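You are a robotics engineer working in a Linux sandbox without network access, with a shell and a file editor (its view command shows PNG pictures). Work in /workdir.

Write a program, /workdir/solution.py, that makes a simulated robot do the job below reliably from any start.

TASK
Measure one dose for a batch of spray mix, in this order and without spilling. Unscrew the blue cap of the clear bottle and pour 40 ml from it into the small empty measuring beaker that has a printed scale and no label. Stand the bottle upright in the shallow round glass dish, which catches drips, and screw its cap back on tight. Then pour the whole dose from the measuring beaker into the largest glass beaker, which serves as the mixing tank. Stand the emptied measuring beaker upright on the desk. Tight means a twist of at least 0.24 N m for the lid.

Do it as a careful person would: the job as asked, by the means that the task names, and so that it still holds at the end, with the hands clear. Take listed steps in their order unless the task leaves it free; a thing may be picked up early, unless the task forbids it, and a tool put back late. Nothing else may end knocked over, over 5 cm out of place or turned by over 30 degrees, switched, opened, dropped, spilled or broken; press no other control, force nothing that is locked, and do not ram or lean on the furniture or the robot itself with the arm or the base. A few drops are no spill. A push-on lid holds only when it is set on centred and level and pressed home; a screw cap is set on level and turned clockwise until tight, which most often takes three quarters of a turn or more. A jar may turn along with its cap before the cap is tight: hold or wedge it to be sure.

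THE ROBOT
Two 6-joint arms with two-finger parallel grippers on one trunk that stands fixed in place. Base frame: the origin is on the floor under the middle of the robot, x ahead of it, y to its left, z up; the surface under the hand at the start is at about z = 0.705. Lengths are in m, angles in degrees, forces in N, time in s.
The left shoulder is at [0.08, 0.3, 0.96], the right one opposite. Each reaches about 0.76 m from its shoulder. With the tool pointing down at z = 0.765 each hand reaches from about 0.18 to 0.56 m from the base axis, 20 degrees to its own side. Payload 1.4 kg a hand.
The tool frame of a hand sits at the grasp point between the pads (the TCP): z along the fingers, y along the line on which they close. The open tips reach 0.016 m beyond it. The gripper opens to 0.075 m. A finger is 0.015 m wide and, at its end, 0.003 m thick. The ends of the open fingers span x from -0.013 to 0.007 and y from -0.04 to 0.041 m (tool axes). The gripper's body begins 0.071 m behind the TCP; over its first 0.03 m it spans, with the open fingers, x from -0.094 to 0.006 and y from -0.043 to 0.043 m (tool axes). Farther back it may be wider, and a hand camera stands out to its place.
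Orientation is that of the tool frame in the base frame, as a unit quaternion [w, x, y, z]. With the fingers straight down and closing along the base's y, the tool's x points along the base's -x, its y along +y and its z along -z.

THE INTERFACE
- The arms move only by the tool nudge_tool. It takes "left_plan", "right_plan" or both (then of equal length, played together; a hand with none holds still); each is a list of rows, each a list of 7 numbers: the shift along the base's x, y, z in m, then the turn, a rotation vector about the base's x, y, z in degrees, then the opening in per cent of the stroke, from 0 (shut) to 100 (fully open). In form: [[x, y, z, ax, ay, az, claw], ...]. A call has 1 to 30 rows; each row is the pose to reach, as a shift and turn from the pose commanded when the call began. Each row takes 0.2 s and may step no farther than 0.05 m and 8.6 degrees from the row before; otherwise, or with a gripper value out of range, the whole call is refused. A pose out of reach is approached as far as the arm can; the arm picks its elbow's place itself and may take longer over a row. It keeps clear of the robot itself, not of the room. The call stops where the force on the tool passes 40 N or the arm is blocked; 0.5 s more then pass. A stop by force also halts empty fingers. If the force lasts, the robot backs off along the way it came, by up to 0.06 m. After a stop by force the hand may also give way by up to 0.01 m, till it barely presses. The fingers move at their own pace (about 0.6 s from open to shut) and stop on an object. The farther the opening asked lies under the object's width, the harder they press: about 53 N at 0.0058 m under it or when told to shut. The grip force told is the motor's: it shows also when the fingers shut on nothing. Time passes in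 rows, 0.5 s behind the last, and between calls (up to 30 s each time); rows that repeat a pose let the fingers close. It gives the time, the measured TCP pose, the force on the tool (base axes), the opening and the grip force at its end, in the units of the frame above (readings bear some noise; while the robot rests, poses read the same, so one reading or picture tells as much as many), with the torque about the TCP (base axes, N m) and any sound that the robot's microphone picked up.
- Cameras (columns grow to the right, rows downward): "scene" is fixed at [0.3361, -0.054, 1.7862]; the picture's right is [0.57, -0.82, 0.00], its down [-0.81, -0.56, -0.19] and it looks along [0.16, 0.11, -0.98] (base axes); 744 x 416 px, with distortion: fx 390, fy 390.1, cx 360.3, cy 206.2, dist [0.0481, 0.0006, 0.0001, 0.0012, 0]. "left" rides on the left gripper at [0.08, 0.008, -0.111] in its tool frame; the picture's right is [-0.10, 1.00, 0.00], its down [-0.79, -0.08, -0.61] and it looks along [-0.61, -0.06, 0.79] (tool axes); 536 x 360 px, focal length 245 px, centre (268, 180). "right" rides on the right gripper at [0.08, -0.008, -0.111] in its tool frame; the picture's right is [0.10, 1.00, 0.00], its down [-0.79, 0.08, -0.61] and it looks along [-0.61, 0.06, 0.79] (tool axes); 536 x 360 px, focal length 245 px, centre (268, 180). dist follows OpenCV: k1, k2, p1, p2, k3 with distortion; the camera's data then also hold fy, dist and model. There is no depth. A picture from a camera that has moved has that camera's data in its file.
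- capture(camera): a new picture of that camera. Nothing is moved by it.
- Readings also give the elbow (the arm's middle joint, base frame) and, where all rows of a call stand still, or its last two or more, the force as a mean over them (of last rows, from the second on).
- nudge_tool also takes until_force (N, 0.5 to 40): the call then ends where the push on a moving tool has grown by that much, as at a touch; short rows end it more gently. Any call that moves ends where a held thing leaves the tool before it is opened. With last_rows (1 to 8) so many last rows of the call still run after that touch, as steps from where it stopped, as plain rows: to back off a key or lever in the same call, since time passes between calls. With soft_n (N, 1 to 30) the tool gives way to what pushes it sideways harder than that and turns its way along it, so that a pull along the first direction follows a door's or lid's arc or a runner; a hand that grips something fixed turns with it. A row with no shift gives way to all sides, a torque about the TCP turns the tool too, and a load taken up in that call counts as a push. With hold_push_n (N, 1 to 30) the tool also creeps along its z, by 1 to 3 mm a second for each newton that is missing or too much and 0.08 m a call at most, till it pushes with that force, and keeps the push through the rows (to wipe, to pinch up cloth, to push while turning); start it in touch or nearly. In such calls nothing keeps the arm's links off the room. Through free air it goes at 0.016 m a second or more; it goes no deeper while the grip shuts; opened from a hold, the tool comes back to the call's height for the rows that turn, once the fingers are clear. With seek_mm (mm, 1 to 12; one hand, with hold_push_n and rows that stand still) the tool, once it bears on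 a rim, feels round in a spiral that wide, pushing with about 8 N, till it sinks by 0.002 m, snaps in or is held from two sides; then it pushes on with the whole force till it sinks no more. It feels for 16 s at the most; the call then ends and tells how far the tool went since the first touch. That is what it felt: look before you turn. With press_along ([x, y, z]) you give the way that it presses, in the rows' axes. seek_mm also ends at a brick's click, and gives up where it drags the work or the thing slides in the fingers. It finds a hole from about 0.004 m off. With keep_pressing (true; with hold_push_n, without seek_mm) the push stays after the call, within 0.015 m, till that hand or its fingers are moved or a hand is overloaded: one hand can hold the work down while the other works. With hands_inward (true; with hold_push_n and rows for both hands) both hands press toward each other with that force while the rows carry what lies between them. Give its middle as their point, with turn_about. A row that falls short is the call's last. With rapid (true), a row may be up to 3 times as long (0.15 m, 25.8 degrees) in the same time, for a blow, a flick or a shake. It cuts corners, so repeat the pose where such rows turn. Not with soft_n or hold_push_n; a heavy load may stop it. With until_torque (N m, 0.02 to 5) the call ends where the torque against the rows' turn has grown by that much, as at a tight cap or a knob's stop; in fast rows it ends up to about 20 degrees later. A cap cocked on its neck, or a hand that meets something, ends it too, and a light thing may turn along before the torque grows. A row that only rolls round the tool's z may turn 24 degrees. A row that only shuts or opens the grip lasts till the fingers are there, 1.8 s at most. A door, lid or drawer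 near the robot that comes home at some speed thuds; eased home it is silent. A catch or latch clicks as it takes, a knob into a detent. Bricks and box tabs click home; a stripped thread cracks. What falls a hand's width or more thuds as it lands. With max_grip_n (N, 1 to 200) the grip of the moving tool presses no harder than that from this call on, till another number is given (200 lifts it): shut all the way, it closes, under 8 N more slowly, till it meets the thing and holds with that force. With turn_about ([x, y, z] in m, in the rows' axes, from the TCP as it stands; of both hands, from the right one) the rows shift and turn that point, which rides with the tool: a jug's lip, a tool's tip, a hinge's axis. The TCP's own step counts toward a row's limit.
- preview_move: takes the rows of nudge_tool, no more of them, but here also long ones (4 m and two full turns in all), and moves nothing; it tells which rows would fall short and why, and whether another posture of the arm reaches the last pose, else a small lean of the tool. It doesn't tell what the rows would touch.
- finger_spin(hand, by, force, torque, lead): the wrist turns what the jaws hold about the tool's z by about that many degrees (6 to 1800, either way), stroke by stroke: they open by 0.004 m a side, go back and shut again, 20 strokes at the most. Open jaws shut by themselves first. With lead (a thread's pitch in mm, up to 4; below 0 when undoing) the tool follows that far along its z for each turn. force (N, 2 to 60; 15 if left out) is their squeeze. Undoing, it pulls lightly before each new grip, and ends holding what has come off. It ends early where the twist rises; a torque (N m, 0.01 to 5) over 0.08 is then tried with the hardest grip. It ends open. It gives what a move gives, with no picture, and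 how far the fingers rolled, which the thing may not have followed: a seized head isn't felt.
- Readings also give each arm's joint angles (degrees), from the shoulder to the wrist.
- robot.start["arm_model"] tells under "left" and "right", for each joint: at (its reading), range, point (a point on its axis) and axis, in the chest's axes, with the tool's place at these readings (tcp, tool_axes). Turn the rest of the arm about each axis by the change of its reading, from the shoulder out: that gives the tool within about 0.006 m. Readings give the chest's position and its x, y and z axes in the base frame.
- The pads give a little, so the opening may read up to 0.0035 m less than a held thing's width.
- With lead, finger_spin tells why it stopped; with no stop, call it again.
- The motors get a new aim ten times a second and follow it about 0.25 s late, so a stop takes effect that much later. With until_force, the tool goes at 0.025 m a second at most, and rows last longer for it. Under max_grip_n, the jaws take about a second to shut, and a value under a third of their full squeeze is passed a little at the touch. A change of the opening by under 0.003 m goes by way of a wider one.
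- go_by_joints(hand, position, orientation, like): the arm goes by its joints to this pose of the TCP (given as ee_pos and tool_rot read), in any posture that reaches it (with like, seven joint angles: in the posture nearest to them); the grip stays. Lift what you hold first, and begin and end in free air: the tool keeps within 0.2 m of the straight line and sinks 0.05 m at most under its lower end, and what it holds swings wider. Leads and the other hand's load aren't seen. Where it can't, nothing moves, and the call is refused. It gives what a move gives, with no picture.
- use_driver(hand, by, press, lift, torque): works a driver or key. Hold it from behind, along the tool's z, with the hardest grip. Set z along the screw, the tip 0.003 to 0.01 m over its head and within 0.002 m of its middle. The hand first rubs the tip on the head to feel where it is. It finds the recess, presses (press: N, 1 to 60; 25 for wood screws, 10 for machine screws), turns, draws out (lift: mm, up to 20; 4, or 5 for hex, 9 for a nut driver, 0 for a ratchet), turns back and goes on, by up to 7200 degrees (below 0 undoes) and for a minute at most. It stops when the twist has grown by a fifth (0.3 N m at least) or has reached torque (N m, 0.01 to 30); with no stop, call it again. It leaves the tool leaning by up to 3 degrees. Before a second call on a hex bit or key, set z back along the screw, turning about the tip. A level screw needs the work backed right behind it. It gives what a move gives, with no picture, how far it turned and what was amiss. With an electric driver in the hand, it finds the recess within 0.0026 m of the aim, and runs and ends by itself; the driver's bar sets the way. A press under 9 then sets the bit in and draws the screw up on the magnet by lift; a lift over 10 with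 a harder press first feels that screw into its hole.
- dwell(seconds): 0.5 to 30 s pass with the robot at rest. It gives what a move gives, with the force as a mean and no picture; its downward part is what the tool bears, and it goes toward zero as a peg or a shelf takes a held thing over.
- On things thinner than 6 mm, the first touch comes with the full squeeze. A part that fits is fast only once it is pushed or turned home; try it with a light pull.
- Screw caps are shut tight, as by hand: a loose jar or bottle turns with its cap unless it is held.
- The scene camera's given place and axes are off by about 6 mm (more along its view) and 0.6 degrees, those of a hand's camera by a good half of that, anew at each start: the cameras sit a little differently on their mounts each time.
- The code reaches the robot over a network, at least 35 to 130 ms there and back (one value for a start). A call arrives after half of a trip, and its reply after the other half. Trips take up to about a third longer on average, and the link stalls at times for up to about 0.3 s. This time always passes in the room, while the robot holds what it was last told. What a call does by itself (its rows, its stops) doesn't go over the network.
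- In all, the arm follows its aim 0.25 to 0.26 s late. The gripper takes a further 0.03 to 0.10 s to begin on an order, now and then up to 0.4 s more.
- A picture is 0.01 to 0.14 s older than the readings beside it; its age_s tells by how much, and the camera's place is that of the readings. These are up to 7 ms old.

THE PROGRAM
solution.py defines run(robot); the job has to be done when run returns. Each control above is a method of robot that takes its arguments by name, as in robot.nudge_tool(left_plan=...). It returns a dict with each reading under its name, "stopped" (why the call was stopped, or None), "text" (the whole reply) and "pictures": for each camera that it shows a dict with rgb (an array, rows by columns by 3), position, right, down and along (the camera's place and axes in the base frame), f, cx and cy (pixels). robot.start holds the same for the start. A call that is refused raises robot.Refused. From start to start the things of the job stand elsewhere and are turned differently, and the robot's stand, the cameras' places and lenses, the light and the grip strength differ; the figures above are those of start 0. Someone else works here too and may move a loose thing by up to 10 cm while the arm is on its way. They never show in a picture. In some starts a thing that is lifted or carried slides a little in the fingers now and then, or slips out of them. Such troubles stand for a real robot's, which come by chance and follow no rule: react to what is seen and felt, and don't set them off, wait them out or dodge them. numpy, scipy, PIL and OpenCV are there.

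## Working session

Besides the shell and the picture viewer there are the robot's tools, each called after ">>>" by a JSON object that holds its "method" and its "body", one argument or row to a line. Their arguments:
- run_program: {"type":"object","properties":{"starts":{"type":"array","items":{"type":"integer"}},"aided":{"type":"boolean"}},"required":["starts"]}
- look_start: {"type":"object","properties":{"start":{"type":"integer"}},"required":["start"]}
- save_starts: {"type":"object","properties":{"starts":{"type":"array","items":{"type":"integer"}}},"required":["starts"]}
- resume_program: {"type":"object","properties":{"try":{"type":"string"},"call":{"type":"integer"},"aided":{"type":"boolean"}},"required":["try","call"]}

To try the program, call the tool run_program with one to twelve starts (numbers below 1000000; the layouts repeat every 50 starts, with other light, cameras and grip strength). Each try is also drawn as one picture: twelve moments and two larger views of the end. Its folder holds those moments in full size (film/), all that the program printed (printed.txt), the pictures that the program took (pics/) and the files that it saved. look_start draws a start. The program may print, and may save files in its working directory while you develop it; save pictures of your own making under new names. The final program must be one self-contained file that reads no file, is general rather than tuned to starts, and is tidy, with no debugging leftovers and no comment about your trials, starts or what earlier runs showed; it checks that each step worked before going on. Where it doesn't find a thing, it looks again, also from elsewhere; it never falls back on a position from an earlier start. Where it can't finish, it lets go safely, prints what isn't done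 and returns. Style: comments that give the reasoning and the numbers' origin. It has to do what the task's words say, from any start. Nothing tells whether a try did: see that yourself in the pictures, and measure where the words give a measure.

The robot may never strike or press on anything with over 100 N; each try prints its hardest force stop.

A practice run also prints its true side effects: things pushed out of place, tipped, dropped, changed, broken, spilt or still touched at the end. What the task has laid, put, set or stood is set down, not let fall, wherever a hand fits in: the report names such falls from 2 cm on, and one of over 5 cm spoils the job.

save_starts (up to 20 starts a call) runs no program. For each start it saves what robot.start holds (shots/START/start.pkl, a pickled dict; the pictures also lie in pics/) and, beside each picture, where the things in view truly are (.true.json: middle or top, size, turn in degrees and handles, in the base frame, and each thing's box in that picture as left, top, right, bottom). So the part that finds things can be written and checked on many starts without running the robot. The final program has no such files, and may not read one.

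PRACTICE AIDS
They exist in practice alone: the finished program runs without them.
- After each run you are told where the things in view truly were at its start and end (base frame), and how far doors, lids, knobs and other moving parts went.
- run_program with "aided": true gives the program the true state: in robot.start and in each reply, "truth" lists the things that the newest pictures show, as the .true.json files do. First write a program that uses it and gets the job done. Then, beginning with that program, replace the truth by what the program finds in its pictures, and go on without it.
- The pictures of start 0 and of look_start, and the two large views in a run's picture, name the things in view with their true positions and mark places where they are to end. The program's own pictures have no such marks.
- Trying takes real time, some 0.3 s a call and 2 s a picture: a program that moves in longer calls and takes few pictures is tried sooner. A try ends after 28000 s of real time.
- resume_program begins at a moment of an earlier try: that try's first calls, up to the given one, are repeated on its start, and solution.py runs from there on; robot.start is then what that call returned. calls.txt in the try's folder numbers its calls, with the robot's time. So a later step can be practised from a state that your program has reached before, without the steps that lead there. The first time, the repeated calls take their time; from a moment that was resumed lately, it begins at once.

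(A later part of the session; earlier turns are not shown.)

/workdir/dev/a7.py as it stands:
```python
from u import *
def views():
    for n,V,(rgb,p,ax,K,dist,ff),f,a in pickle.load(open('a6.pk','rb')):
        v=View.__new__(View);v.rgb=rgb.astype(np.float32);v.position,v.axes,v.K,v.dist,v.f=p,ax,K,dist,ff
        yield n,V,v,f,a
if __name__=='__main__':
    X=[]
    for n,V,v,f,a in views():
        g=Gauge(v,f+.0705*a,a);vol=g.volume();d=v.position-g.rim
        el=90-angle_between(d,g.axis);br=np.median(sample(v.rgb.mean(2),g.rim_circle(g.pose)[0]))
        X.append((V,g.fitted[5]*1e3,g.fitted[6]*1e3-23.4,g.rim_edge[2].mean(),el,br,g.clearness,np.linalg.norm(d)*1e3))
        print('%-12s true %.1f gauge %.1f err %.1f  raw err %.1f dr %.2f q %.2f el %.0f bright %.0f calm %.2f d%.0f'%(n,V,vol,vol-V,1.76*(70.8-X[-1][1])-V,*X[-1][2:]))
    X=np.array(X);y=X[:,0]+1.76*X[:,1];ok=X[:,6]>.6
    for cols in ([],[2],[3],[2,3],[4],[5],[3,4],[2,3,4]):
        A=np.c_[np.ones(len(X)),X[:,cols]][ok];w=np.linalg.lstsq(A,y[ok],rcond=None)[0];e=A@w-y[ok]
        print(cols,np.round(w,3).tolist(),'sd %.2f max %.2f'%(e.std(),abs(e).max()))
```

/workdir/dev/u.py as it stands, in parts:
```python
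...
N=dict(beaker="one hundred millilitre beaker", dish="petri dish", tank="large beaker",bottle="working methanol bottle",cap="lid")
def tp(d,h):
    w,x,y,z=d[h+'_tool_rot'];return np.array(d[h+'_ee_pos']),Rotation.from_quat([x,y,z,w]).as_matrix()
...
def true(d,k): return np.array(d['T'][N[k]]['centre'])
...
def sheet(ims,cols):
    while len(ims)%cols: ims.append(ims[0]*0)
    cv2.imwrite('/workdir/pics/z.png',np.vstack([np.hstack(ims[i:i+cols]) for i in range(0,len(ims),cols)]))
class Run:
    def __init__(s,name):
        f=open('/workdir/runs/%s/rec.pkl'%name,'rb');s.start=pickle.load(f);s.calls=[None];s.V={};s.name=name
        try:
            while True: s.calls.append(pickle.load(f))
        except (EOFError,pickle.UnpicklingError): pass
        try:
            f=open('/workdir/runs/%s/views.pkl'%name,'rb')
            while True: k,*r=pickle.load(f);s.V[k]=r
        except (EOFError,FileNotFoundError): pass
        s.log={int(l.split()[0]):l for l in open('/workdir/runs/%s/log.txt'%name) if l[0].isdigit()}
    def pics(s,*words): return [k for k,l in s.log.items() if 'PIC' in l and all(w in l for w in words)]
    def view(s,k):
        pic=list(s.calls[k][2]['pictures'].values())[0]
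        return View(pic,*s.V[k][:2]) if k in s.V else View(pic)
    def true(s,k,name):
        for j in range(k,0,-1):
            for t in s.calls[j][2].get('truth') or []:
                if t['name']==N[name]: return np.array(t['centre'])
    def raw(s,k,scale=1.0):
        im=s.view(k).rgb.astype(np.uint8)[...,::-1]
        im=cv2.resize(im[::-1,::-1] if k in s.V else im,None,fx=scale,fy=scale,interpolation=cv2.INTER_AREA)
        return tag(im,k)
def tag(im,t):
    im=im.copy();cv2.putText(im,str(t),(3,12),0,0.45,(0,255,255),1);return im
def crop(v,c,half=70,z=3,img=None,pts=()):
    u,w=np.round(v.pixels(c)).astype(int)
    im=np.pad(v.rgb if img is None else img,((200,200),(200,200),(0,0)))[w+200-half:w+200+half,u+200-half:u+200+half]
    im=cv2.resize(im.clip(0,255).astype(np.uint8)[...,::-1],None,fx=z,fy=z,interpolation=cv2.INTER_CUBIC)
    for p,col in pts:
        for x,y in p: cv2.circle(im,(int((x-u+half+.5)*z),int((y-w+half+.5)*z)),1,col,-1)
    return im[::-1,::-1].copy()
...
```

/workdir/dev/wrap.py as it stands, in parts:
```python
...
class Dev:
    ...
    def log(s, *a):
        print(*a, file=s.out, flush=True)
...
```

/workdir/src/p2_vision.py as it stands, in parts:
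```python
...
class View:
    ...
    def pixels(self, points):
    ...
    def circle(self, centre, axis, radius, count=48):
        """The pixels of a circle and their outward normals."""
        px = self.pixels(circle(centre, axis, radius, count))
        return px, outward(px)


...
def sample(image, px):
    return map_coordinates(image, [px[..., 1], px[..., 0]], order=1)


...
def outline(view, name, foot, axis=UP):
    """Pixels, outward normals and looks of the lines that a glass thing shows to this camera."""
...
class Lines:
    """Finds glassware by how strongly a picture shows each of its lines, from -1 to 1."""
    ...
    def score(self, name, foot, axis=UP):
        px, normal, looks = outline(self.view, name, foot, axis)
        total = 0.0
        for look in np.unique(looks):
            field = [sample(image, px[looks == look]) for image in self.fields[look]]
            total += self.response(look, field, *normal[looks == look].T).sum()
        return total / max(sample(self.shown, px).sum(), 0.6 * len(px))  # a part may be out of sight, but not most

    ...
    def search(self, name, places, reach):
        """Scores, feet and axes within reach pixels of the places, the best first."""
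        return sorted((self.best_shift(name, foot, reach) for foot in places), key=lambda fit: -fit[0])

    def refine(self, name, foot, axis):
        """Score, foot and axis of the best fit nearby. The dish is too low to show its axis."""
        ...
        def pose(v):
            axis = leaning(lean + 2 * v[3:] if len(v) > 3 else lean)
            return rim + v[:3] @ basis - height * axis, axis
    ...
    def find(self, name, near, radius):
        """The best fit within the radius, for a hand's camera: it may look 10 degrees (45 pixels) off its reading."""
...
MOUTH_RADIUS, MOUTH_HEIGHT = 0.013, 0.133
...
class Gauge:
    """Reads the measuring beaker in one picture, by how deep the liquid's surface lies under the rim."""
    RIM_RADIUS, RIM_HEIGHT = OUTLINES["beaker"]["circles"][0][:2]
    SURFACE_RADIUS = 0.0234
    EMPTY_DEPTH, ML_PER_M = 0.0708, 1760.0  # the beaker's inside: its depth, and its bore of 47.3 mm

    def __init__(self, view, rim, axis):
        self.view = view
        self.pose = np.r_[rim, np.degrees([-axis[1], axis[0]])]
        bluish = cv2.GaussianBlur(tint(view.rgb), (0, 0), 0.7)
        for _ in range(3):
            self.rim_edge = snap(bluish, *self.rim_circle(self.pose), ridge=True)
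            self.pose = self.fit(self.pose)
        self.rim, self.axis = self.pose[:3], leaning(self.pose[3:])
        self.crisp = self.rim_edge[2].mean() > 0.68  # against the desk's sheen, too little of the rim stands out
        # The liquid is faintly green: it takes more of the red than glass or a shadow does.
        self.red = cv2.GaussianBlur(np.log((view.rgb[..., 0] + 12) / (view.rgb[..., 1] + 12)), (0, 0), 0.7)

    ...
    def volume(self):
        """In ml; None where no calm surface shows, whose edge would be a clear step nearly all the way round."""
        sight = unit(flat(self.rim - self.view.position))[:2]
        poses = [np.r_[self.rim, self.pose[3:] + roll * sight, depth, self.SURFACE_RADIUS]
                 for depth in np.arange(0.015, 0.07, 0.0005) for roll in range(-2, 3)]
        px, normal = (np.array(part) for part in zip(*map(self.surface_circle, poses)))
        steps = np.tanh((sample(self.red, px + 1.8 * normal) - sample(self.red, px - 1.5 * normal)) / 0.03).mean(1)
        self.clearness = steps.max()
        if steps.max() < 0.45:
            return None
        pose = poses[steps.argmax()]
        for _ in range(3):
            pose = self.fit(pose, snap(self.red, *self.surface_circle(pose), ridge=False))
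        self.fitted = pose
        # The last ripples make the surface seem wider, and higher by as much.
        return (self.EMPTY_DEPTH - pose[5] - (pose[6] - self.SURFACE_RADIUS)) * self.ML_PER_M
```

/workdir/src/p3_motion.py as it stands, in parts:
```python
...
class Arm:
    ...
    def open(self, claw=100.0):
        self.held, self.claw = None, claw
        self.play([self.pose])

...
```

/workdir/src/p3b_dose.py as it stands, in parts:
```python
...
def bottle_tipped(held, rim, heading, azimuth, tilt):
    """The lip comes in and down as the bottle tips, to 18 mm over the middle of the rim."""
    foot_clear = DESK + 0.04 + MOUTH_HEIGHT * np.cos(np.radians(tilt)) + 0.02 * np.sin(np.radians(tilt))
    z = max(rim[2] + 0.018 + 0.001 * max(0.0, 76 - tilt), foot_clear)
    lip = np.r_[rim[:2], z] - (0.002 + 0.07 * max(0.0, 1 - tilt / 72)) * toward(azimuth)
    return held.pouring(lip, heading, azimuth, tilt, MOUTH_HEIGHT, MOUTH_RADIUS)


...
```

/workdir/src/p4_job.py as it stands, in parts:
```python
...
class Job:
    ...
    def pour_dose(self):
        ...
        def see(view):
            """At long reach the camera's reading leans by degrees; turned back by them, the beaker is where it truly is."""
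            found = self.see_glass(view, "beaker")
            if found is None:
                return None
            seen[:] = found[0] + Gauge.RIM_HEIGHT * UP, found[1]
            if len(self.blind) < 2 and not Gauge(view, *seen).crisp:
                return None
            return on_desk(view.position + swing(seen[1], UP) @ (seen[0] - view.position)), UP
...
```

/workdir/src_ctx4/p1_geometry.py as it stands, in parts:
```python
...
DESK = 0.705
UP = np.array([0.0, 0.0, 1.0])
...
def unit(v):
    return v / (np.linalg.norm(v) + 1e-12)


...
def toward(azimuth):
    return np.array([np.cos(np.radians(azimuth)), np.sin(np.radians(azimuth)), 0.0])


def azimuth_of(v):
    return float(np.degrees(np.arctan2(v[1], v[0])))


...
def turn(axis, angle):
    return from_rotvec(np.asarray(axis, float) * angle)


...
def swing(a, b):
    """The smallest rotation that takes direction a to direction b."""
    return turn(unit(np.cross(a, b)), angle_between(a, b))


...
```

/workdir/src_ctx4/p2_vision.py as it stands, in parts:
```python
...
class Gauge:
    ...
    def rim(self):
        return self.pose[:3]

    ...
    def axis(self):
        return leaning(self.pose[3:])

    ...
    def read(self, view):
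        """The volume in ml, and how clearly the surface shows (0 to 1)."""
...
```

View /workdir/pics/z.png

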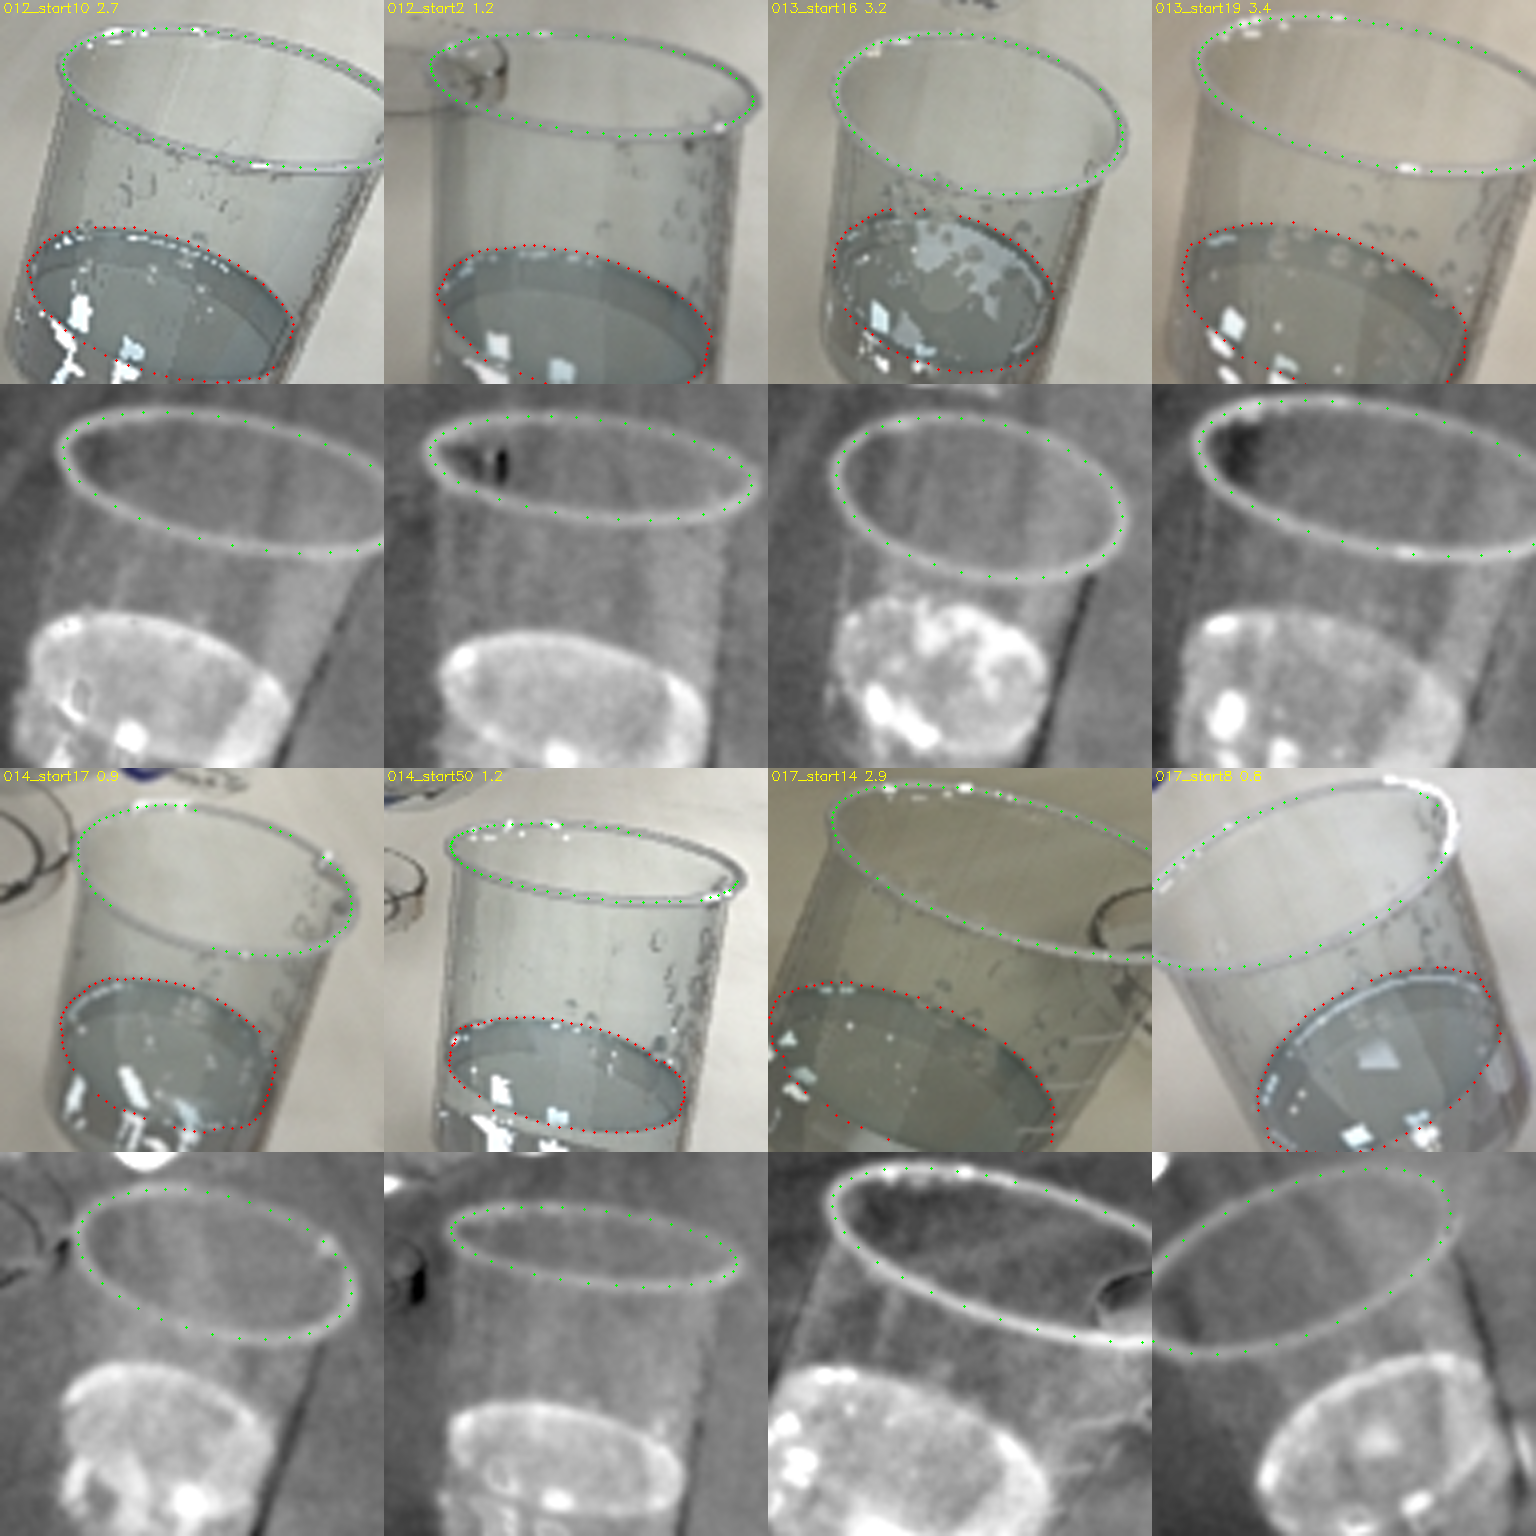

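```bash
cd /workdir/dev; cat > a9.py <<'EOF'
from a7 import *
import u
_t=u.tint
VV=list(views())
for lam in (0,0.05,0.1,0.2,0.3):
    X=[]
    for n,V,v,f,a in VV:
        u.tint=lambda rgb:_t(rgb)-lam*np.log(rgb.mean(2)+12)
        g=Gauge(v,f+.0705*a,a);vol=g.volume()
        if vol and g.clearness>.6: X.append((V+1760*g.fitted[5],g.rim_edge[2].mean(),g.fitted[6]*1e3-23.4))
    X=np.array(X);print(lam,len(X),'mean %.2f sd %.2f max %.2f'%(X[:,0].mean(),X[:,0].std(),abs(X[:,0]-X[:,0].mean()).max()),'q',np.percentile(X[:,1],[0,25,50])*100,'corr q %.2f r %.2f'%(np.corrcoef(X.T)[0,1],np.corrcoef(X.T)[0,2]));print('   ',X[:,0]-X[:,0].mean())
EOF
python a9.py
```

```text
0 24 mean 122.43 sd 0.78 max 1.35 q [55.1 78.  87.6] corr q -0.78 r 0.54
    [-0.5 -0.2  1.  -0.7 -0.3  1.1  0.3 -0.6 -0.4 -0.6 -1.  -1.2 -0.5  0.9 -0.3 -0.3 -0.3  1.3  0.9  1.3 -0.2 -0.8 -0.4  1.3]
0.05 24 mean 122.52 sd 1.15 max 3.68 q [72.1 89.2 93. ] corr q -0.77 r 0.77
    [-0.6 -0.3  0.6 -0.9 -0.8  0.5 -0.1 -0.7 -0.4 -0.3 -1.  -1.3 -0.6  2.4 -0.5 -0.3 -0.   0.8  0.4  1.7 -0.3 -0.9 -1.2  3.7]
0.1 24 mean 122.64 sd 1.39 max 4.06 q [74.2 85.5 90.1] corr q -0.69 r 0.84
    [-0.7 -0.4  0.4 -1.1 -0.6  0.2 -0.5 -0.7 -0.3  0.3 -1.  -1.5 -0.8  3.5 -0.6 -0.5  0.2  0.6  0.   2.4 -0.4 -0.9 -1.8  4.1]
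0.2 24 mean 122.64 sd 1.51 max 4.02 q [67.3 74.8 81.6] corr q -0.43 r 0.86
    [-0.7 -0.2  0.3 -1.7 -0.4  0.2 -0.7 -0.9  0.2  0.8 -0.5 -1.6 -0.9  3.8 -0.7 -0.7  0.4  1.2 -0.2  2.2 -0.5 -1.  -2.5  4. ]
0.3 24 mean 122.84 sd 1.68 max 4.00 q [56.2 70.2 74.9] corr q -0.36 r 0.89
    [-0.8 -0.4  0.2 -1.5 -0.7 -0.  -1.  -1.   0.3  1.   0.5 -1.8 -1.2  3.8 -0.6 -1.3  2.   1.6 -0.4  2.3 -0.9 -1.2 -3.   4. ]
```

```bash
cd /workdir; python - <<'EOF'
p='src/p2_vision.py';s=open(p).read()
s=s.replace('''    EMPTY_DEPTH, ML_PER_M = 0.0708, 1760.0  # the beaker's inside: its depth, and its bore of 47.3 mm
''','''    # The beaker's inside: its depth, and its bore of 47.3 mm. The printed marks do not agree with that bore.
    EMPTY_DEPTH, ML_PER_M = 0.0691, 1760.0
''')
s=s.replace('''        self.crisp = self.rim_edge[2].mean() > 0.68  # against the desk's sheen, too little of the rim stands out
''','''        self.faintness = min(0.4, 1 - self.rim_edge[2].mean())  # against the desk's sheen, the rim hardly stands out
''')
s=s.replace('''        # The last ripples make the surface seem wider, and higher by as much.
        return (self.EMPTY_DEPTH - pose[5] - (pose[6] - self.SURFACE_RADIUS)) * self.ML_PER_M''','''        # Of a faint rim only the upper edge shows, up to 1.3 mm over the middle of its bead.
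        return (self.EMPTY_DEPTH - pose[5] + 0.0032 * self.faintness) * self.ML_PER_M''')
open(p,'w').write(s)
p='src/p4_job.py';s=open(p).read()
s=s.replace("if len(self.blind) < 2 and not Gauge(view, *seen).crisp:","if len(self.blind) < 2 and Gauge(view, *seen).faintness > 0.32:")
open(p,'w').write(s)
EOF
cd dev; python a7.py | head -25 | awk '{printf "%s ",$7}'; echo
cat > b1.py <<'EOF'
from u import *
import os,re
ims=[]
for n in sorted(n for n in os.listdir('/workdir/runs') if n[:3] in ('013','014','017')):
    r=Run(n);w=r.pics('watch')
    if not w: continue
    k=w[-1]; k0=[j for j in w if np.linalg.norm(r.V[j][0]-r.V[k][0])<.002][0]
    v,v0=r.view(k),r.view(k0);c=r.true(k,'beaker')
    sc,f,a=Lines(v).find('beaker',np.r_[c[:2],DESK],0.04)
    d=r.true(k,'beaker')-r.true(k,'bottle');az=azimuth_of(d)
    e1=toward(az);e1=unit(e1-(e1@a)*a);e2=np.cross(a,e1)
    X,Y=np.meshgrid(np.arange(-110,110),np.arange(110,-110,-1))
    P=f+.001*(Y[...,None]*e1-X[...,None]*e2)
    D=np.log(v.rgb.mean(2)+12)-np.log(v0.rgb.mean(2)+12);D=cv2.GaussianBlur(D,(0,0),.8)
    im=sample(D,v.pixels(P));im=np.dstack([np.clip(160+900*(im-np.median(im[im!=0])),0,255)]*3).astype(np.uint8)
    im=np.ascontiguousarray(im);cv2.circle(im,(110,110),25,(0,0,255),1)
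    ims.append(tag(im,n[1:]))
sheet(ims,7)
EOF
python b1.py
```

```text
-0.1 -0.2 -0.8 0.0 -0.2 0.4 -0.4 0.1 0.8 0.5 0.8 0.7 -0.3 -0.3 -0.1 0.2 0.1 -0.8 -0.3 0.9 -0.5 -0.4 0.0 0.6 -0.6 
```

View /workdir/pics/z.png

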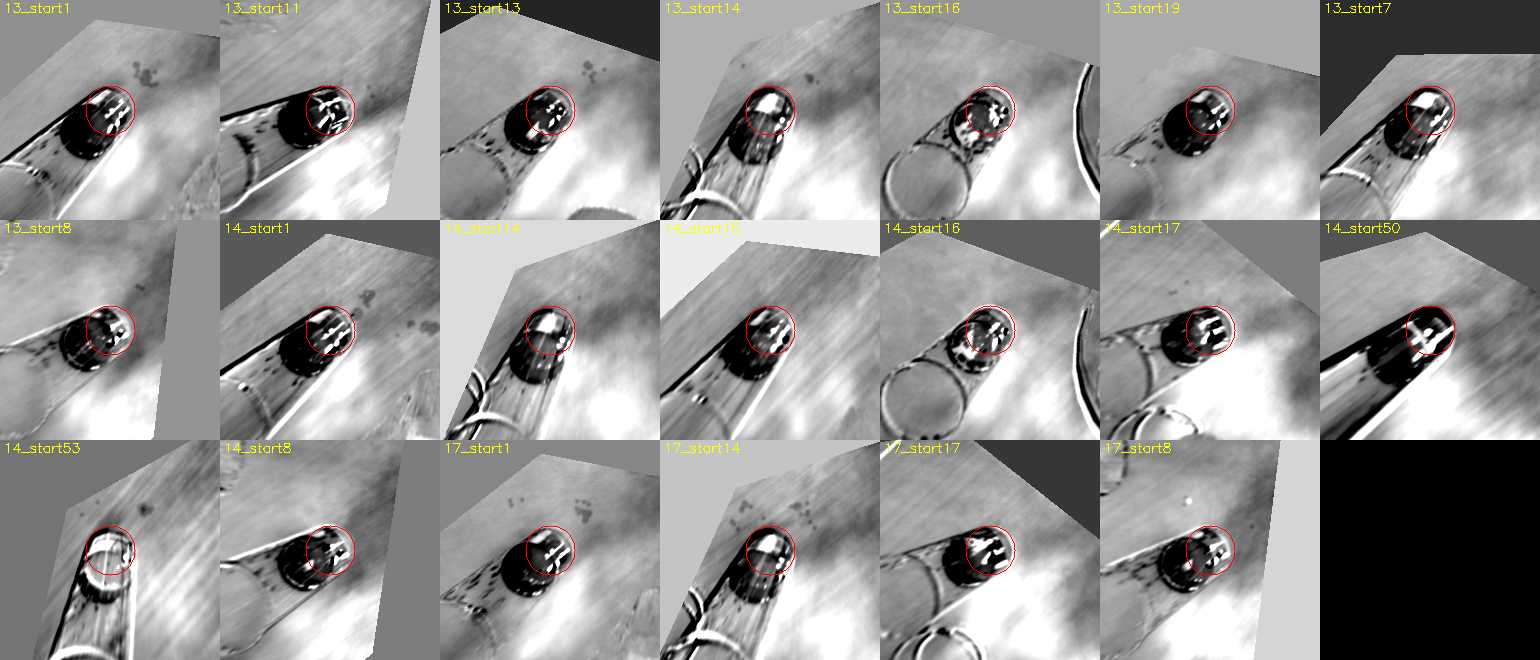

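```bash
cd /workdir/dev; grep -n "MOUTH_\|RING_HEIGHT.*=" ../src/p2_vision.py | head -5; cat > b2.py <<'EOF'
from u import *
import os,re
for n in sorted(n for n in os.listdir('/workdir/runs') if n[:3] in ('013','014','017')):
    r=Run(n);w=r.pics('watch');out=[]
    if not w: continue
    for k in w[-4:]:
        j=k-2
        T={t['name']:t for t in r.calls[j][2].get('truth') or []}
        if N['bottle'] not in T: continue
        B=T[N['bottle']];c=np.array(B['centre']);b=r.true(k,'beaker')
        L=open('/workdir/runs/%s/log.txt'%n).read()
        m=re.search(r'\n%d t.*\n(?:    .*\n)*?    fit_ring .* ax\((.*)\)'%k,L)
        if not m: continue
        az=azimuth_of(np.array(eval(m[1]),float));t=B['tilt']
        ax=np.sin(np.radians(t))*toward(az)+np.cos(np.radians(t))*UP
        dn=np.cos(np.radians(t))*toward(az)-np.sin(np.radians(t))*UP
        lip=c+(MOUTH_HEIGHT-.0665)*ax+MOUTH_RADIUS*dn-np.r_[b[:2],.777]
        out.append([lip@toward(az)*1e3,lip@toward(az+90)*1e3,lip[2]*1e3,t])
    if out: print(n,np.mean(out,0),np.min(out,0)[2].round())
EOF
python b2.py
```

```text
289:RING_RADIUS, RING_OUTSIDE, RING_HEIGHT = 0.0152, 0.0168, 0.1165
290:MOUTH_RADIUS, MOUTH_HEIGHT = 0.013, 0.133
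014_start1 [ 1.4 -3.3 23.7 90.5] 23.0
014_start14 [ 2.1 -2.  22.1 90.8] 21.0
014_start15 [ 1.3  1.1 21.8 90. ] 19.0
014_start16 [-2.2  0.4 21.4 90.5] 20.0
014_start17 [-3.1 -2.1 22.7 90.2] 21.0
014_start50 [-4.8 -1.8 18.4 90.8] 16.0
014_start53 [ 3.7 -0.1 25.2 90.5] 24.0
014_start8 [-1.   0.9 22.8 91. ] 22.0
017_start1 [ 2.1 -3.1 22.7 90.5] 21.0
017_start14 [ 2.4 -3.1 22.3 90. ] 22.0
017_start17 [-4.2 -0.1 20.  89.8] 17.0
017_start8 [-1.8  3.3 22.1 91.2] 21.0
```

```bash
cd /workdir; python - <<'EOF'
p='src/p3b_dose.py';s=open(p).read()
s=s.replace('''    """The lip comes in and down as the bottle tips, to 18 mm over the middle of the rim."""''','''    """The lip comes in and down as the bottle tips: to 16 mm over the rim and, as the stream leaps, 8 mm short of its middle."""''')
s=s.replace("z = max(rim[2] + 0.018 +","z = max(rim[2] + 0.016 +").replace("- (0.002 + 0.07 * max","- (0.008 + 0.064 * max")
open(p,'w').write(s)
EOF
cd dev; cat > b3.py <<'EOF'
from u import *
import re
r=Run('017_start17');ims=[]
L=open('/workdir/runs/%s/log.txt'%r.name).read()
for k in (150,153):
    m=re.search(r'\n%d t.*\n    find beaker .* -> ([\d.]+) (\S+) axis(\S+)'%k,L)
    v=r.view(k);f=np.array(eval(m[2]))/1e3;a=unit(np.r_[np.array(eval(m[3]))/57,1])
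    print(k,v.position*1e3,f*1e3,r.true(k,'beaker')*1e3)
    ims.append(crop(v,f+.035*UP,110,2,pts=[(outline(v,'beaker',f,a)[0],(0,0,255))]))
v=r.view(166);ims.append(cv2.resize(r.raw(166)[:,88:448],(440,440)))
sheet(ims,3)
EOF
python b3.py; sed -n 137,262p ../src/p2_vision.py
```

```text
150 [293.1 145.1 812. ] [445.2  21.2 723.2] [450.  30. 741.]
153 [320.4 114.5 791.8] [440.8  23.4 720.5] [450.  30. 741.]
def outline(view, name, foot, axis=UP):
    """Pixels, outward normals and looks of the lines that a glass thing shows to this camera."""
    shape = OUTLINES[name]
    to_camera = view.position - foot
    front = to_camera - (to_camera @ axis) * axis
    span = np.linalg.norm(front)
    front, side = unit(front), np.cross(axis, unit(front))
    parts = []

    def add(angles, radius, heights, look, upright=False):
        out = np.cos(angles)[:, None] * front + np.sin(angles)[:, None] * side
        points = foot + radius * out + np.multiply.outer(heights + 0 * angles, axis)
        parts.append((points, axis + 0 * out if upright else np.cross(axis, out), out, np.full(len(angles), look)))
    for radius, height, look in shape["circles"]:
        add(np.linspace(0, 2 * np.pi, 56, endpoint=False), radius, height, look)
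    if "wall" in shape and span > 1.5 * shape["wall"][0]:
        radius, low, high = shape["wall"]
        count = int(np.clip(40 * span / np.linalg.norm(to_camera), 2, 20))  # the steeper the view, the shorter
        for sign in (-1, 1):
            add(np.full(count, sign * np.arccos(radius / span)), radius, np.linspace(low, high, count), STEP, True)
        add(np.linspace(-1.1, 1.1, 22), shape["foot"], 0.0008, STEP)
    points, tangents, outs, looks = (np.concatenate(part) for part in zip(*parts))
    px = view.pixels(points)
    along = view.pixels(points + 1e-4 * tangents) - px
    normal = np.c_[along[:, 1], -along[:, 0]] / (np.linalg.norm(along, axis=1, keepdims=True) + 1e-12)
    normal *= np.where(((view.pixels(points + 1e-4 * outs) - px) * normal).sum(1) < 0, -1, 1)[:, None]
    return px, normal, looks


def tint(rgb):
    """How blue each pixel is, whatever its brightness."""
    log = np.log(rgb + 12)
    return log[..., 2] - 0.5 * (log[..., 0] + log[..., 1])


class Lines:
    """Finds glassware by how strongly a picture shows each of its lines, from -1 to 1."""
    PAD = 140

    def __init__(self, view, hidden=False):
        self.shown = np.ones(view.rgb.shape[:2], np.float32) * np.logical_not(hidden)

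        def slope(image, dx, dy):
            return cv2.Sobel(image, cv2.CV_32F, dx, dy, ksize=1 if 2 in (dx, dy) else 3) * self.shown

        def bend(image):
            return [slope(image, 2, 0), slope(image, 1, 1) / 4, slope(image, 0, 2)]
        # Logarithms make it independent of the light; each divisor is the contrast of a faint line of its kind.
        red, blue = (cv2.GaussianBlur(np.log(view.rgb[..., k] + 12), (0, 0), 0.9) for k in (0, 2))
        bluish = cv2.GaussianBlur(tint(view.rgb), (0, 0), 1.1)
        self.fields = {BLUE_LINE: bend(-bluish / 0.008), DARK_LINE: bend(blue / 0.06),
                       DARK_BAND: bend(cv2.GaussianBlur(blue, (0, 0), 1.3) / 0.01),
                       STEP: [slope(red, 1, 0) / 0.16, slope(red, 0, 1) / 0.16]}
        self.view, self.maps = view, {}

    @staticmethod
    def response(look, field, nx, ny):
        """Contrast across the expected line counts, contrast along it speaks for something else."""
        if look == STEP:
            across, along = field[0] * nx + field[1] * ny, field[0] * ny - field[1] * nx
        else:
            across = field[0] * nx * nx + 2 * field[1] * nx * ny + field[2] * ny * ny
            along = field[0] + field[2] - across
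        return across / (1 + np.abs(across) + np.abs(along) * (2 if look in (BLUE_LINE, STEP) else 4))

    def score(self, name, foot, axis=UP):
        px, normal, looks = outline(self.view, name, foot, axis)
        total = 0.0
        for look in np.unique(looks):
            field = [sample(image, px[looks == look]) for image in self.fields[look]]
            total += self.response(look, field, *normal[looks == look].T).sum()
        return total / max(sample(self.shown, px).sum(), 0.6 * len(px))  # a part may be out of sight, but not most

    def best_shift(self, name, foot, reach):
        """The best score as the outline is shifted by up to reach pixels, and the foot and axis that go with it."""
        view = self.view
        px, normal, looks = outline(view, name, foot)
        height, width = view.rgb.shape[:2]
        total = np.zeros((2 * reach + 1,) * 2, np.float32)
        ways = np.round(np.arctan2(normal[:, 1], normal[:, 0]) * 8 / np.pi).astype(int) % np.where(looks == STEP, 16, 8)
        for (u, v), way, look in zip(np.round(px).astype(int).tolist(), ways.tolist(), looks.tolist()):
            if -reach < u < width + reach and -reach < v < height + reach:
                if (way, look) not in self.maps:
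                    nx, ny = toward(22.5 * way)[:2].astype(np.float32)
                    self.maps[way, look] = np.pad(self.response(look, self.fields[look], nx, ny), self.PAD)
                u, v = u + self.PAD - reach, v + self.PAD - reach
                total += self.maps[way, look][v:v + 2 * reach + 1, u:u + 2 * reach + 1]
        v, u = np.unravel_index(total.argmax(), total.shape)
        # A shift in the picture is a turn about the camera, which leans the thing as well.
        rim = foot + UP * OUTLINES[name]["circles"][0][1]
        about = swing(rim - view.position, view.ray(view.pixels(rim) + [u - reach, v - reach]))
        return total[v, u] / len(px), view.position + about @ (foot - view.position), about @ UP

    def search(self, name, places, reach):
        """Scores, feet and axes within reach pixels of the places, the best first."""
        return sorted((self.best_shift(name, foot, reach) for foot in places), key=lambda fit: -fit[0])

    def refine(self, name, foot, axis):
        """Score, foot and axis of the best fit nearby. The dish is too low to show its axis."""
        height = OUTLINES[name]["circles"][0][1]
        rim, lean = foot + height * axis, np.degrees([-axis[1], axis[0]])
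        sight = rim - self.view.position
        across = unit(np.cross(sight, [0.3, 0.2, 0.93]))
        # Each unknown moves the outline by about a pixel.
        basis = np.array([across, np.cross(unit(sight), across), sight / 0.05]) / self.view.scale(rim)

        def pose(v):
            axis = leaning(lean + 2 * v[3:] if len(v) > 3 else lean)
            return rim + v[:3] @ basis - height * axis, axis
        v = np.zeros(3 if name == "dish" else 5)
        for step in (1.5, 0.6):
            options = dict(initial_simplex=np.vstack([v, v + step * np.eye(len(v))]), xatol=0.05, fatol=5e-4)
            v = minimize(lambda w: 0.0012 * (w[3:] ** 2).sum() - self.score(name, *pose(w)), v,
                         method="Nelder-Mead", options=options).x
        return (self.score(name, *pose(v)), *pose(v))

    def find(self, name, near, radius):
        """The best fit within the radius, for a hand's camera: it may look 10 degrees (45 pixels) off its reading."""
        places = [near + [x, y, 0] for x, y in grid(radius + 0.015, 0.015) if np.hypot(x, y) < radius + 0.02]
        fits = []
        for _, foot, axis in self.search(name, places, 45):
            if len(fits) < 8 and all(np.linalg.norm(foot - other) > 0.003 or angle_between(axis, lean) > 3 for other, lean in fits):
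                fits.append((foot, axis))
        return max((self.refine(name, *fit) for fit in fits), key=lambda fit: fit[0])

    def from_above(self, name, places):
```

View /workdir/pics/z.png

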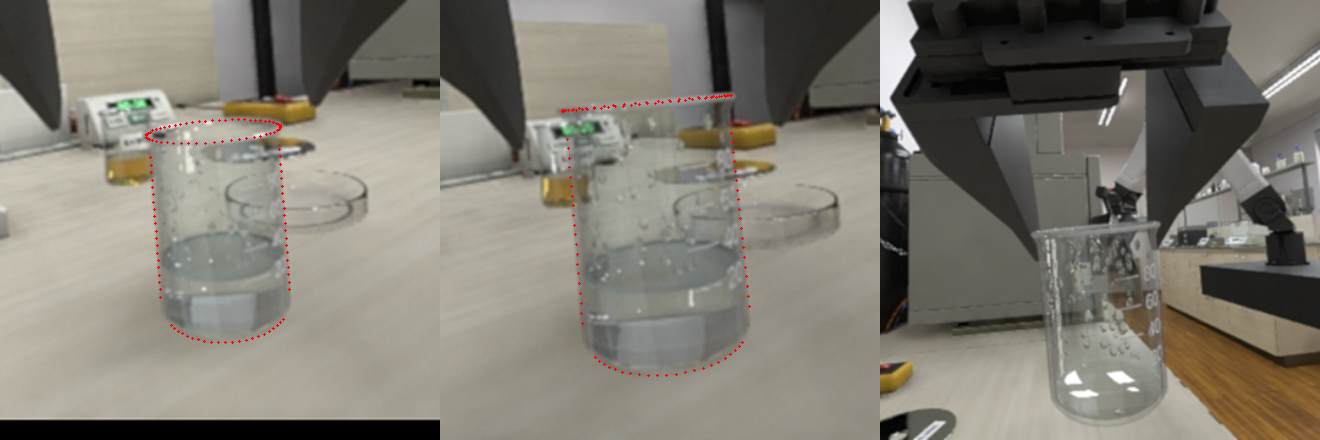

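```bash
cd /workdir/dev; cat > b4.py <<'EOF'
from u import *
import sys
for n in sys.argv[1:]:
  r=Run(n);on=False;last=None;out=[]
  for k,l in r.log.items():
    if 'take_beaker>shut_on' in l: on=True
    if on and 'PIC' not in l:
        d=r.calls[k][2];p,R=tp(d,'left');T=[t for t in d.get('truth') or [] if t['name']==N['beaker']]
        if d['left_opening']>.06: on=False;continue
        if T:
            c=(np.array(T[0]['centre'])-p)@R*1e3
            if last is None or np.abs(c-last).max()>5: out.append('%d:%s'%(k,c.round()));last=c
  print(n,' '.join(out))
EOF
python b4.py 017_start17 017_start8 017_start1 017_start14 014_start1 014_start14 014_start15 014_start17 014_start50 014_start53 014_start8 013_start1 013_start11 013_start13 013_start16 013_start19 013_start7 013_start8| cut -c1-230; grep -E "^15[6-9]|^16" ../runs/017_start17/log.txt | cut -c1-170
```

```text
017_start17 156:[25. 10. 12.] 159:[38. -4. 19.] 161:[38. -2. 34.] 165:[37. -2. 16.]
017_start8 169:[ 5. -4.  5.] 172:[13. -2.  3.] 174:[12.  3. 12.] 178:[12. -3.  1.]
017_start1 195:[32. 22. 13.] 196:[-1. 16. 26.] 198:[-9.  8.  7.] 199:[-7. -2.  1.] 202:[ 3. 12. 29.]
017_start14 139:[23. 12. 14.] 142:[14. -8.  4.] 143:[ 19. -11.  11.] 144:[ 13. -13.  26.] 145:[ 6. -9. 31.] 148:[10. -3.  2.]
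014_start1 280:[32. 22. 14.] 281:[ 4.  8. 17.] 285:[ 9.  8. 19.] 289:[ 8. -5. 11.] 290:[  9. -14.  10.] 292:[ 9.  7. 21.] 293:[33. 22. 14.]
014_start14 336:[22.  2. -7.] 339:[13. -3.  3.] 348:[15. -2. 13.] 351:[9. 0. 1.] 352:[22.  1. -7.]
014_start15 247:[16.  6. 11.] 252:[10.  3.  9.] 263:[17.  7.  9.]
014_start17 287:[22. 11. 14.] 290:[12.  4. 14.] 299:[11. -5.  9.] 300:[ 11. -11.   8.] 302:[11.  2. 17.] 303:[22. 11. 15.]
014_start50 303:[24. 12. 13.] 306:[ 7. 11. 16.] 310:[12. 10. 15.] 315:[ 8. -3. -0.] 316:[ 12. -12.  -3.] 318:[12. 10. 19.] 319:[27. 12. 10.]
014_start53 358:[ 4. -4. -0.] 361:[15. -4.  0.] 371:[11.  5. 10.] 372:[ 9. 13. 12.] 374:[10. -2. -0.]
014_start8 236:[ 5. -4.  6.] 239:[16.  0.  3.] 247:[10.  5. 11.] 250:[12.  1.  2.] 251:[ 6. -4.  5.]
013_start1 289:[35. 22. 13.] 290:[ 6.  8. 16.] 311:[29. 15. 16.] 319:[24. 17. 18.] 320:[30. 17. 15.]
013_start11 228:[ 9. -9. -0.] 231:[18. -5.  2.] 240:[13.  2.  7.] 241:[11.  7.  8.] 243:[13. -3.  1.] 244:[ 9. -9. -0.]
013_start13 305:[21.  8.  7.] 308:[11.  4.  9.] 317:[12. -2.  3.] 318:[13. -7.  2.] 320:[13.  4. 11.] 321:[23.  8.  5.]
013_start16 261:[13.  5.  6.] 267:[11. -3.  8.] 273:[11.  3.  4.]
013_start19 258:[ 10.  -4. -24.] 261:[ 17.  -1. -21.] 270:[ 15.   6. -21.] 274:[ 10.  -3. -24.]
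013_start7 264:[12.  1.  4.] 274:[11. -5. 13.] 277:[ 7. -2.  2.] 278:[12.  1.  5.]
013_start8 310:[ 6. -3.  6.] 313:[16.  0.  4.] 321:[10.  5. 12.] 324:[12.  1.  3.] 325:[ 6. -5.  6.]
16 t16 uncap>take_bottle>grip_bottle>shut_on R1 d(0,0,0) r(0,0,0) c0 ->(332,-62,779) F(1,-1,1) M(-18,-1,3) o63.5  |B(340,-65,772) t0 y126 |L(340,-65,834) t0 y126
156 t190 spill>take_beaker>shut_on L1 d(0,0,0) r(0,0,0) c0 ->(446,20,768) F(-2,1,2) M(-2,3,-5) o54.1 max_grip_n=30
157 t191 spill>lift>settle L4 d(0,0,35) r(0,0,0) c0 ->(442,23,790) F(2,-1,-4) M(-11,-7,-4) o54.1  |b(445,34,762) t2 y-90
158 t192 spill>lift>settle L1 d(4,-3,13) r(-1,-2,0) c0 ->(445,22,801) F(2,-2,-4) M(-2,-2,1) o54.1  |b(448,32,773) t1 y-90
159 t195 spill>travel L10 d(16,38,135) r(20,2,-61) c0 ->(462,56,946) F(-7,2,-2) M(3,-5,5) o55.1  |b(465,71,906) t12 y-153
160 t196 spill L5 d(1,7,-45) r(24,-11,0) c0 ->(465,64,904) F(-1,2,2) M(-8,2,-10) o55.1  |b(475,96,870) t38 y-160
161 t200 spill L16 d(-5,-9,-13) r(46,-22,-0) c0 ->(459,55,887) F(-3,6,-0) M(-8,2,-3) o54.6  |b(483,99,881) t89 y153
162 t202 spill L6 d(-5,-9,11) r(23,-12,0) c0 ->(455,46,899) F(-4,12,0) M(-7,2,0) o54.8  |b(480,86,911) t115 y124
163 t204 spill>wait L8 d(0,0,0) r(0,0,0) c0 ->(455,46,899) F(-2,6,0) M(-5,4,2) o54.8 
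164 t204 spill PIC left
165 t209 spill L17 d(3,8,18) r(-108,52,-0) c0 ->(458,52,920) F(-2,0,-1) M(3,-4,0) o54.3  |b(458,58,880) t6 y-156
166 t209 spill PIC left
```

```bash
cd /workdir/dev; cat > b5.py <<'EOF'
from u import *
import itertools,os
def in_hand(lines,pose,foot,axis):
    p,R=pose
    pads=foot-(foot@axis)*axis
    best=[]
    for turned in range(-20,21,4):
        ax=R@turn(np.array([0,1.,0]),turned)@axis
        out=np.cross(R[:,1],ax)
        for down in np.arange(-.006,.03,.0015):
            for o in (-.012,-.006,0,.006,.012):
                f=p+R@pads+(foot@axis-down)*ax+o*out
                best.append((lines.score('beaker',f,ax),f,ax,turned,down,o))
    best.sort(key=lambda b:-b[0])
    fits=[lines.refine('beaker',b[1],b[2]) for b in best[:4]]
    return max(fits,key=lambda f:f[0])
ims=[]
for n in ['017_start17','017_start8','014_start1','014_start14','014_start15','014_start17','014_start50','014_start53','014_start8','013_start19','013_start11']:
    r=Run(n)
    ks=[k for k in r.V if r.V[k][3] and r.V[k][3][0]=='beaker']
    for k in ks[:2]:
        v=r.view(k);pose,(_,foot,axis)=r.V[k][2:4]
        # upright frame
        S=swing(pose[1]@axis,UP); v.position,v.axes=S@v.position,v.axes@S.T;pose=S@pose[0],S@pose[1]
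        t=time.time();L=Lines(v);s,f,a=in_hand(L,pose,foot,axis)
        print(n,k,'%.2f'%s,'was %.2f'%L.score('beaker',pose[0]+pose[1]@foot,UP),((f-pose[0])@pose[1]-foot)*1e3,(a@pose[1]-axis)*57,'%.1fs'%(time.time()-t))
        ims.append(tag(crop(v,pose[0]+pose[1]@foot+.03*UP,130,1,pts=[(outline(v,'beaker',f,a)[0],(0,0,255))]),n[1:]))
sheet(ims,6)
EOF
python b5.py
```

```text
017_start17 164 0.47 was -0.00 [18.6  0.7 15.1] [ 1.1 -0.8 -1.5] 0.8s
017_start17 166 0.28 was -0.09 [18.1 -1.  14.3] [ 3.3  2.  -4.4] 0.9s
017_start8 177 0.31 was 0.08 [-2.  -0.7  2.5] [-0.8 -0.3  1.2] 0.8s
017_start8 179 0.20 was -0.01 [19.2 -1.3 12.1] [-5.7  1.1 10.2] 0.8s
014_start1 283 0.36 was 0.16 [-1.8 -0.5  2.5] [-0.6  1.2  1. ] 0.8s
014_start1 286 0.32 was 0.20 [-0.5  0.5  0.6] [-0.7  0.7  1. ] 0.8s
014_start14 342 0.21 was -0.19 [-4.8  1.  -0.2] [-0.7 -1.9  1.1] 0.8s
014_start14 345 0.31 was 0.09 [ 0.4  1.1 -4. ] [ 0.2 -1.1 -0.3] 0.8s
014_start15 253 0.31 was -0.06 [-1.4 -1.   3.6] [-0.8 -0.1  1.2] 0.8s
014_start15 256 0.27 was 0.00 [-7.4 -0.2  8.8] [-1.4 -0.   2. ] 0.8s
014_start17 293 0.28 was 0.11 [-17.4  -0.2  12.5] [ 7.   0.6 -8.3] 0.8s
014_start17 296 0.20 was 0.07 [-7.   0.1 19.2] [ 4.9  0.  -6.1] 0.8s
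014_start50 309 0.29 was 0.24 [-2.5 -0.6  2.2] [-0.1 -0.1  0.2] 0.8s
014_start50 312 0.27 was 0.15 [ 0.5  0.  -0.8] [ 1.1 -0.5 -1.5] 0.8s
014_start53 364 0.33 was 0.20 [-8.6 -0.8  8.7] [ 0.3  0.8 -0.5] 0.8s
014_start53 368 0.34 was 0.25 [-1.2 -0.8  1.1] [ 0.4 -0.4 -0.6] 0.8s
014_start8 241 0.29 was 0.04 [ 1.4 -1.8 -0.2] [-0.7  0.3  1. ] 0.9s
014_start8 244 0.28 was -0.02 [-1.7 -0.9  2.9] [-0.9 -0.1  1.3] 0.9s
013_start19 264 0.26 was 0.01 [ -0.7   1.3 -10.1] [-4.2 -1.6  7.2] 0.8s
013_start19 267 0.27 was 0.03 [  5.6   1.8 -18.6] [-6.6 -3.2 13. ] 0.9s
013_start11 234 0.35 was 0.19 [-7.3 -0.7  6.6] [-1.4  0.7  2.2] 0.8s
013_start11 237 0.35 was 0.26 [-2.2  0.8  2.4] [-1.  -0.6  1.5] 0.8s
```

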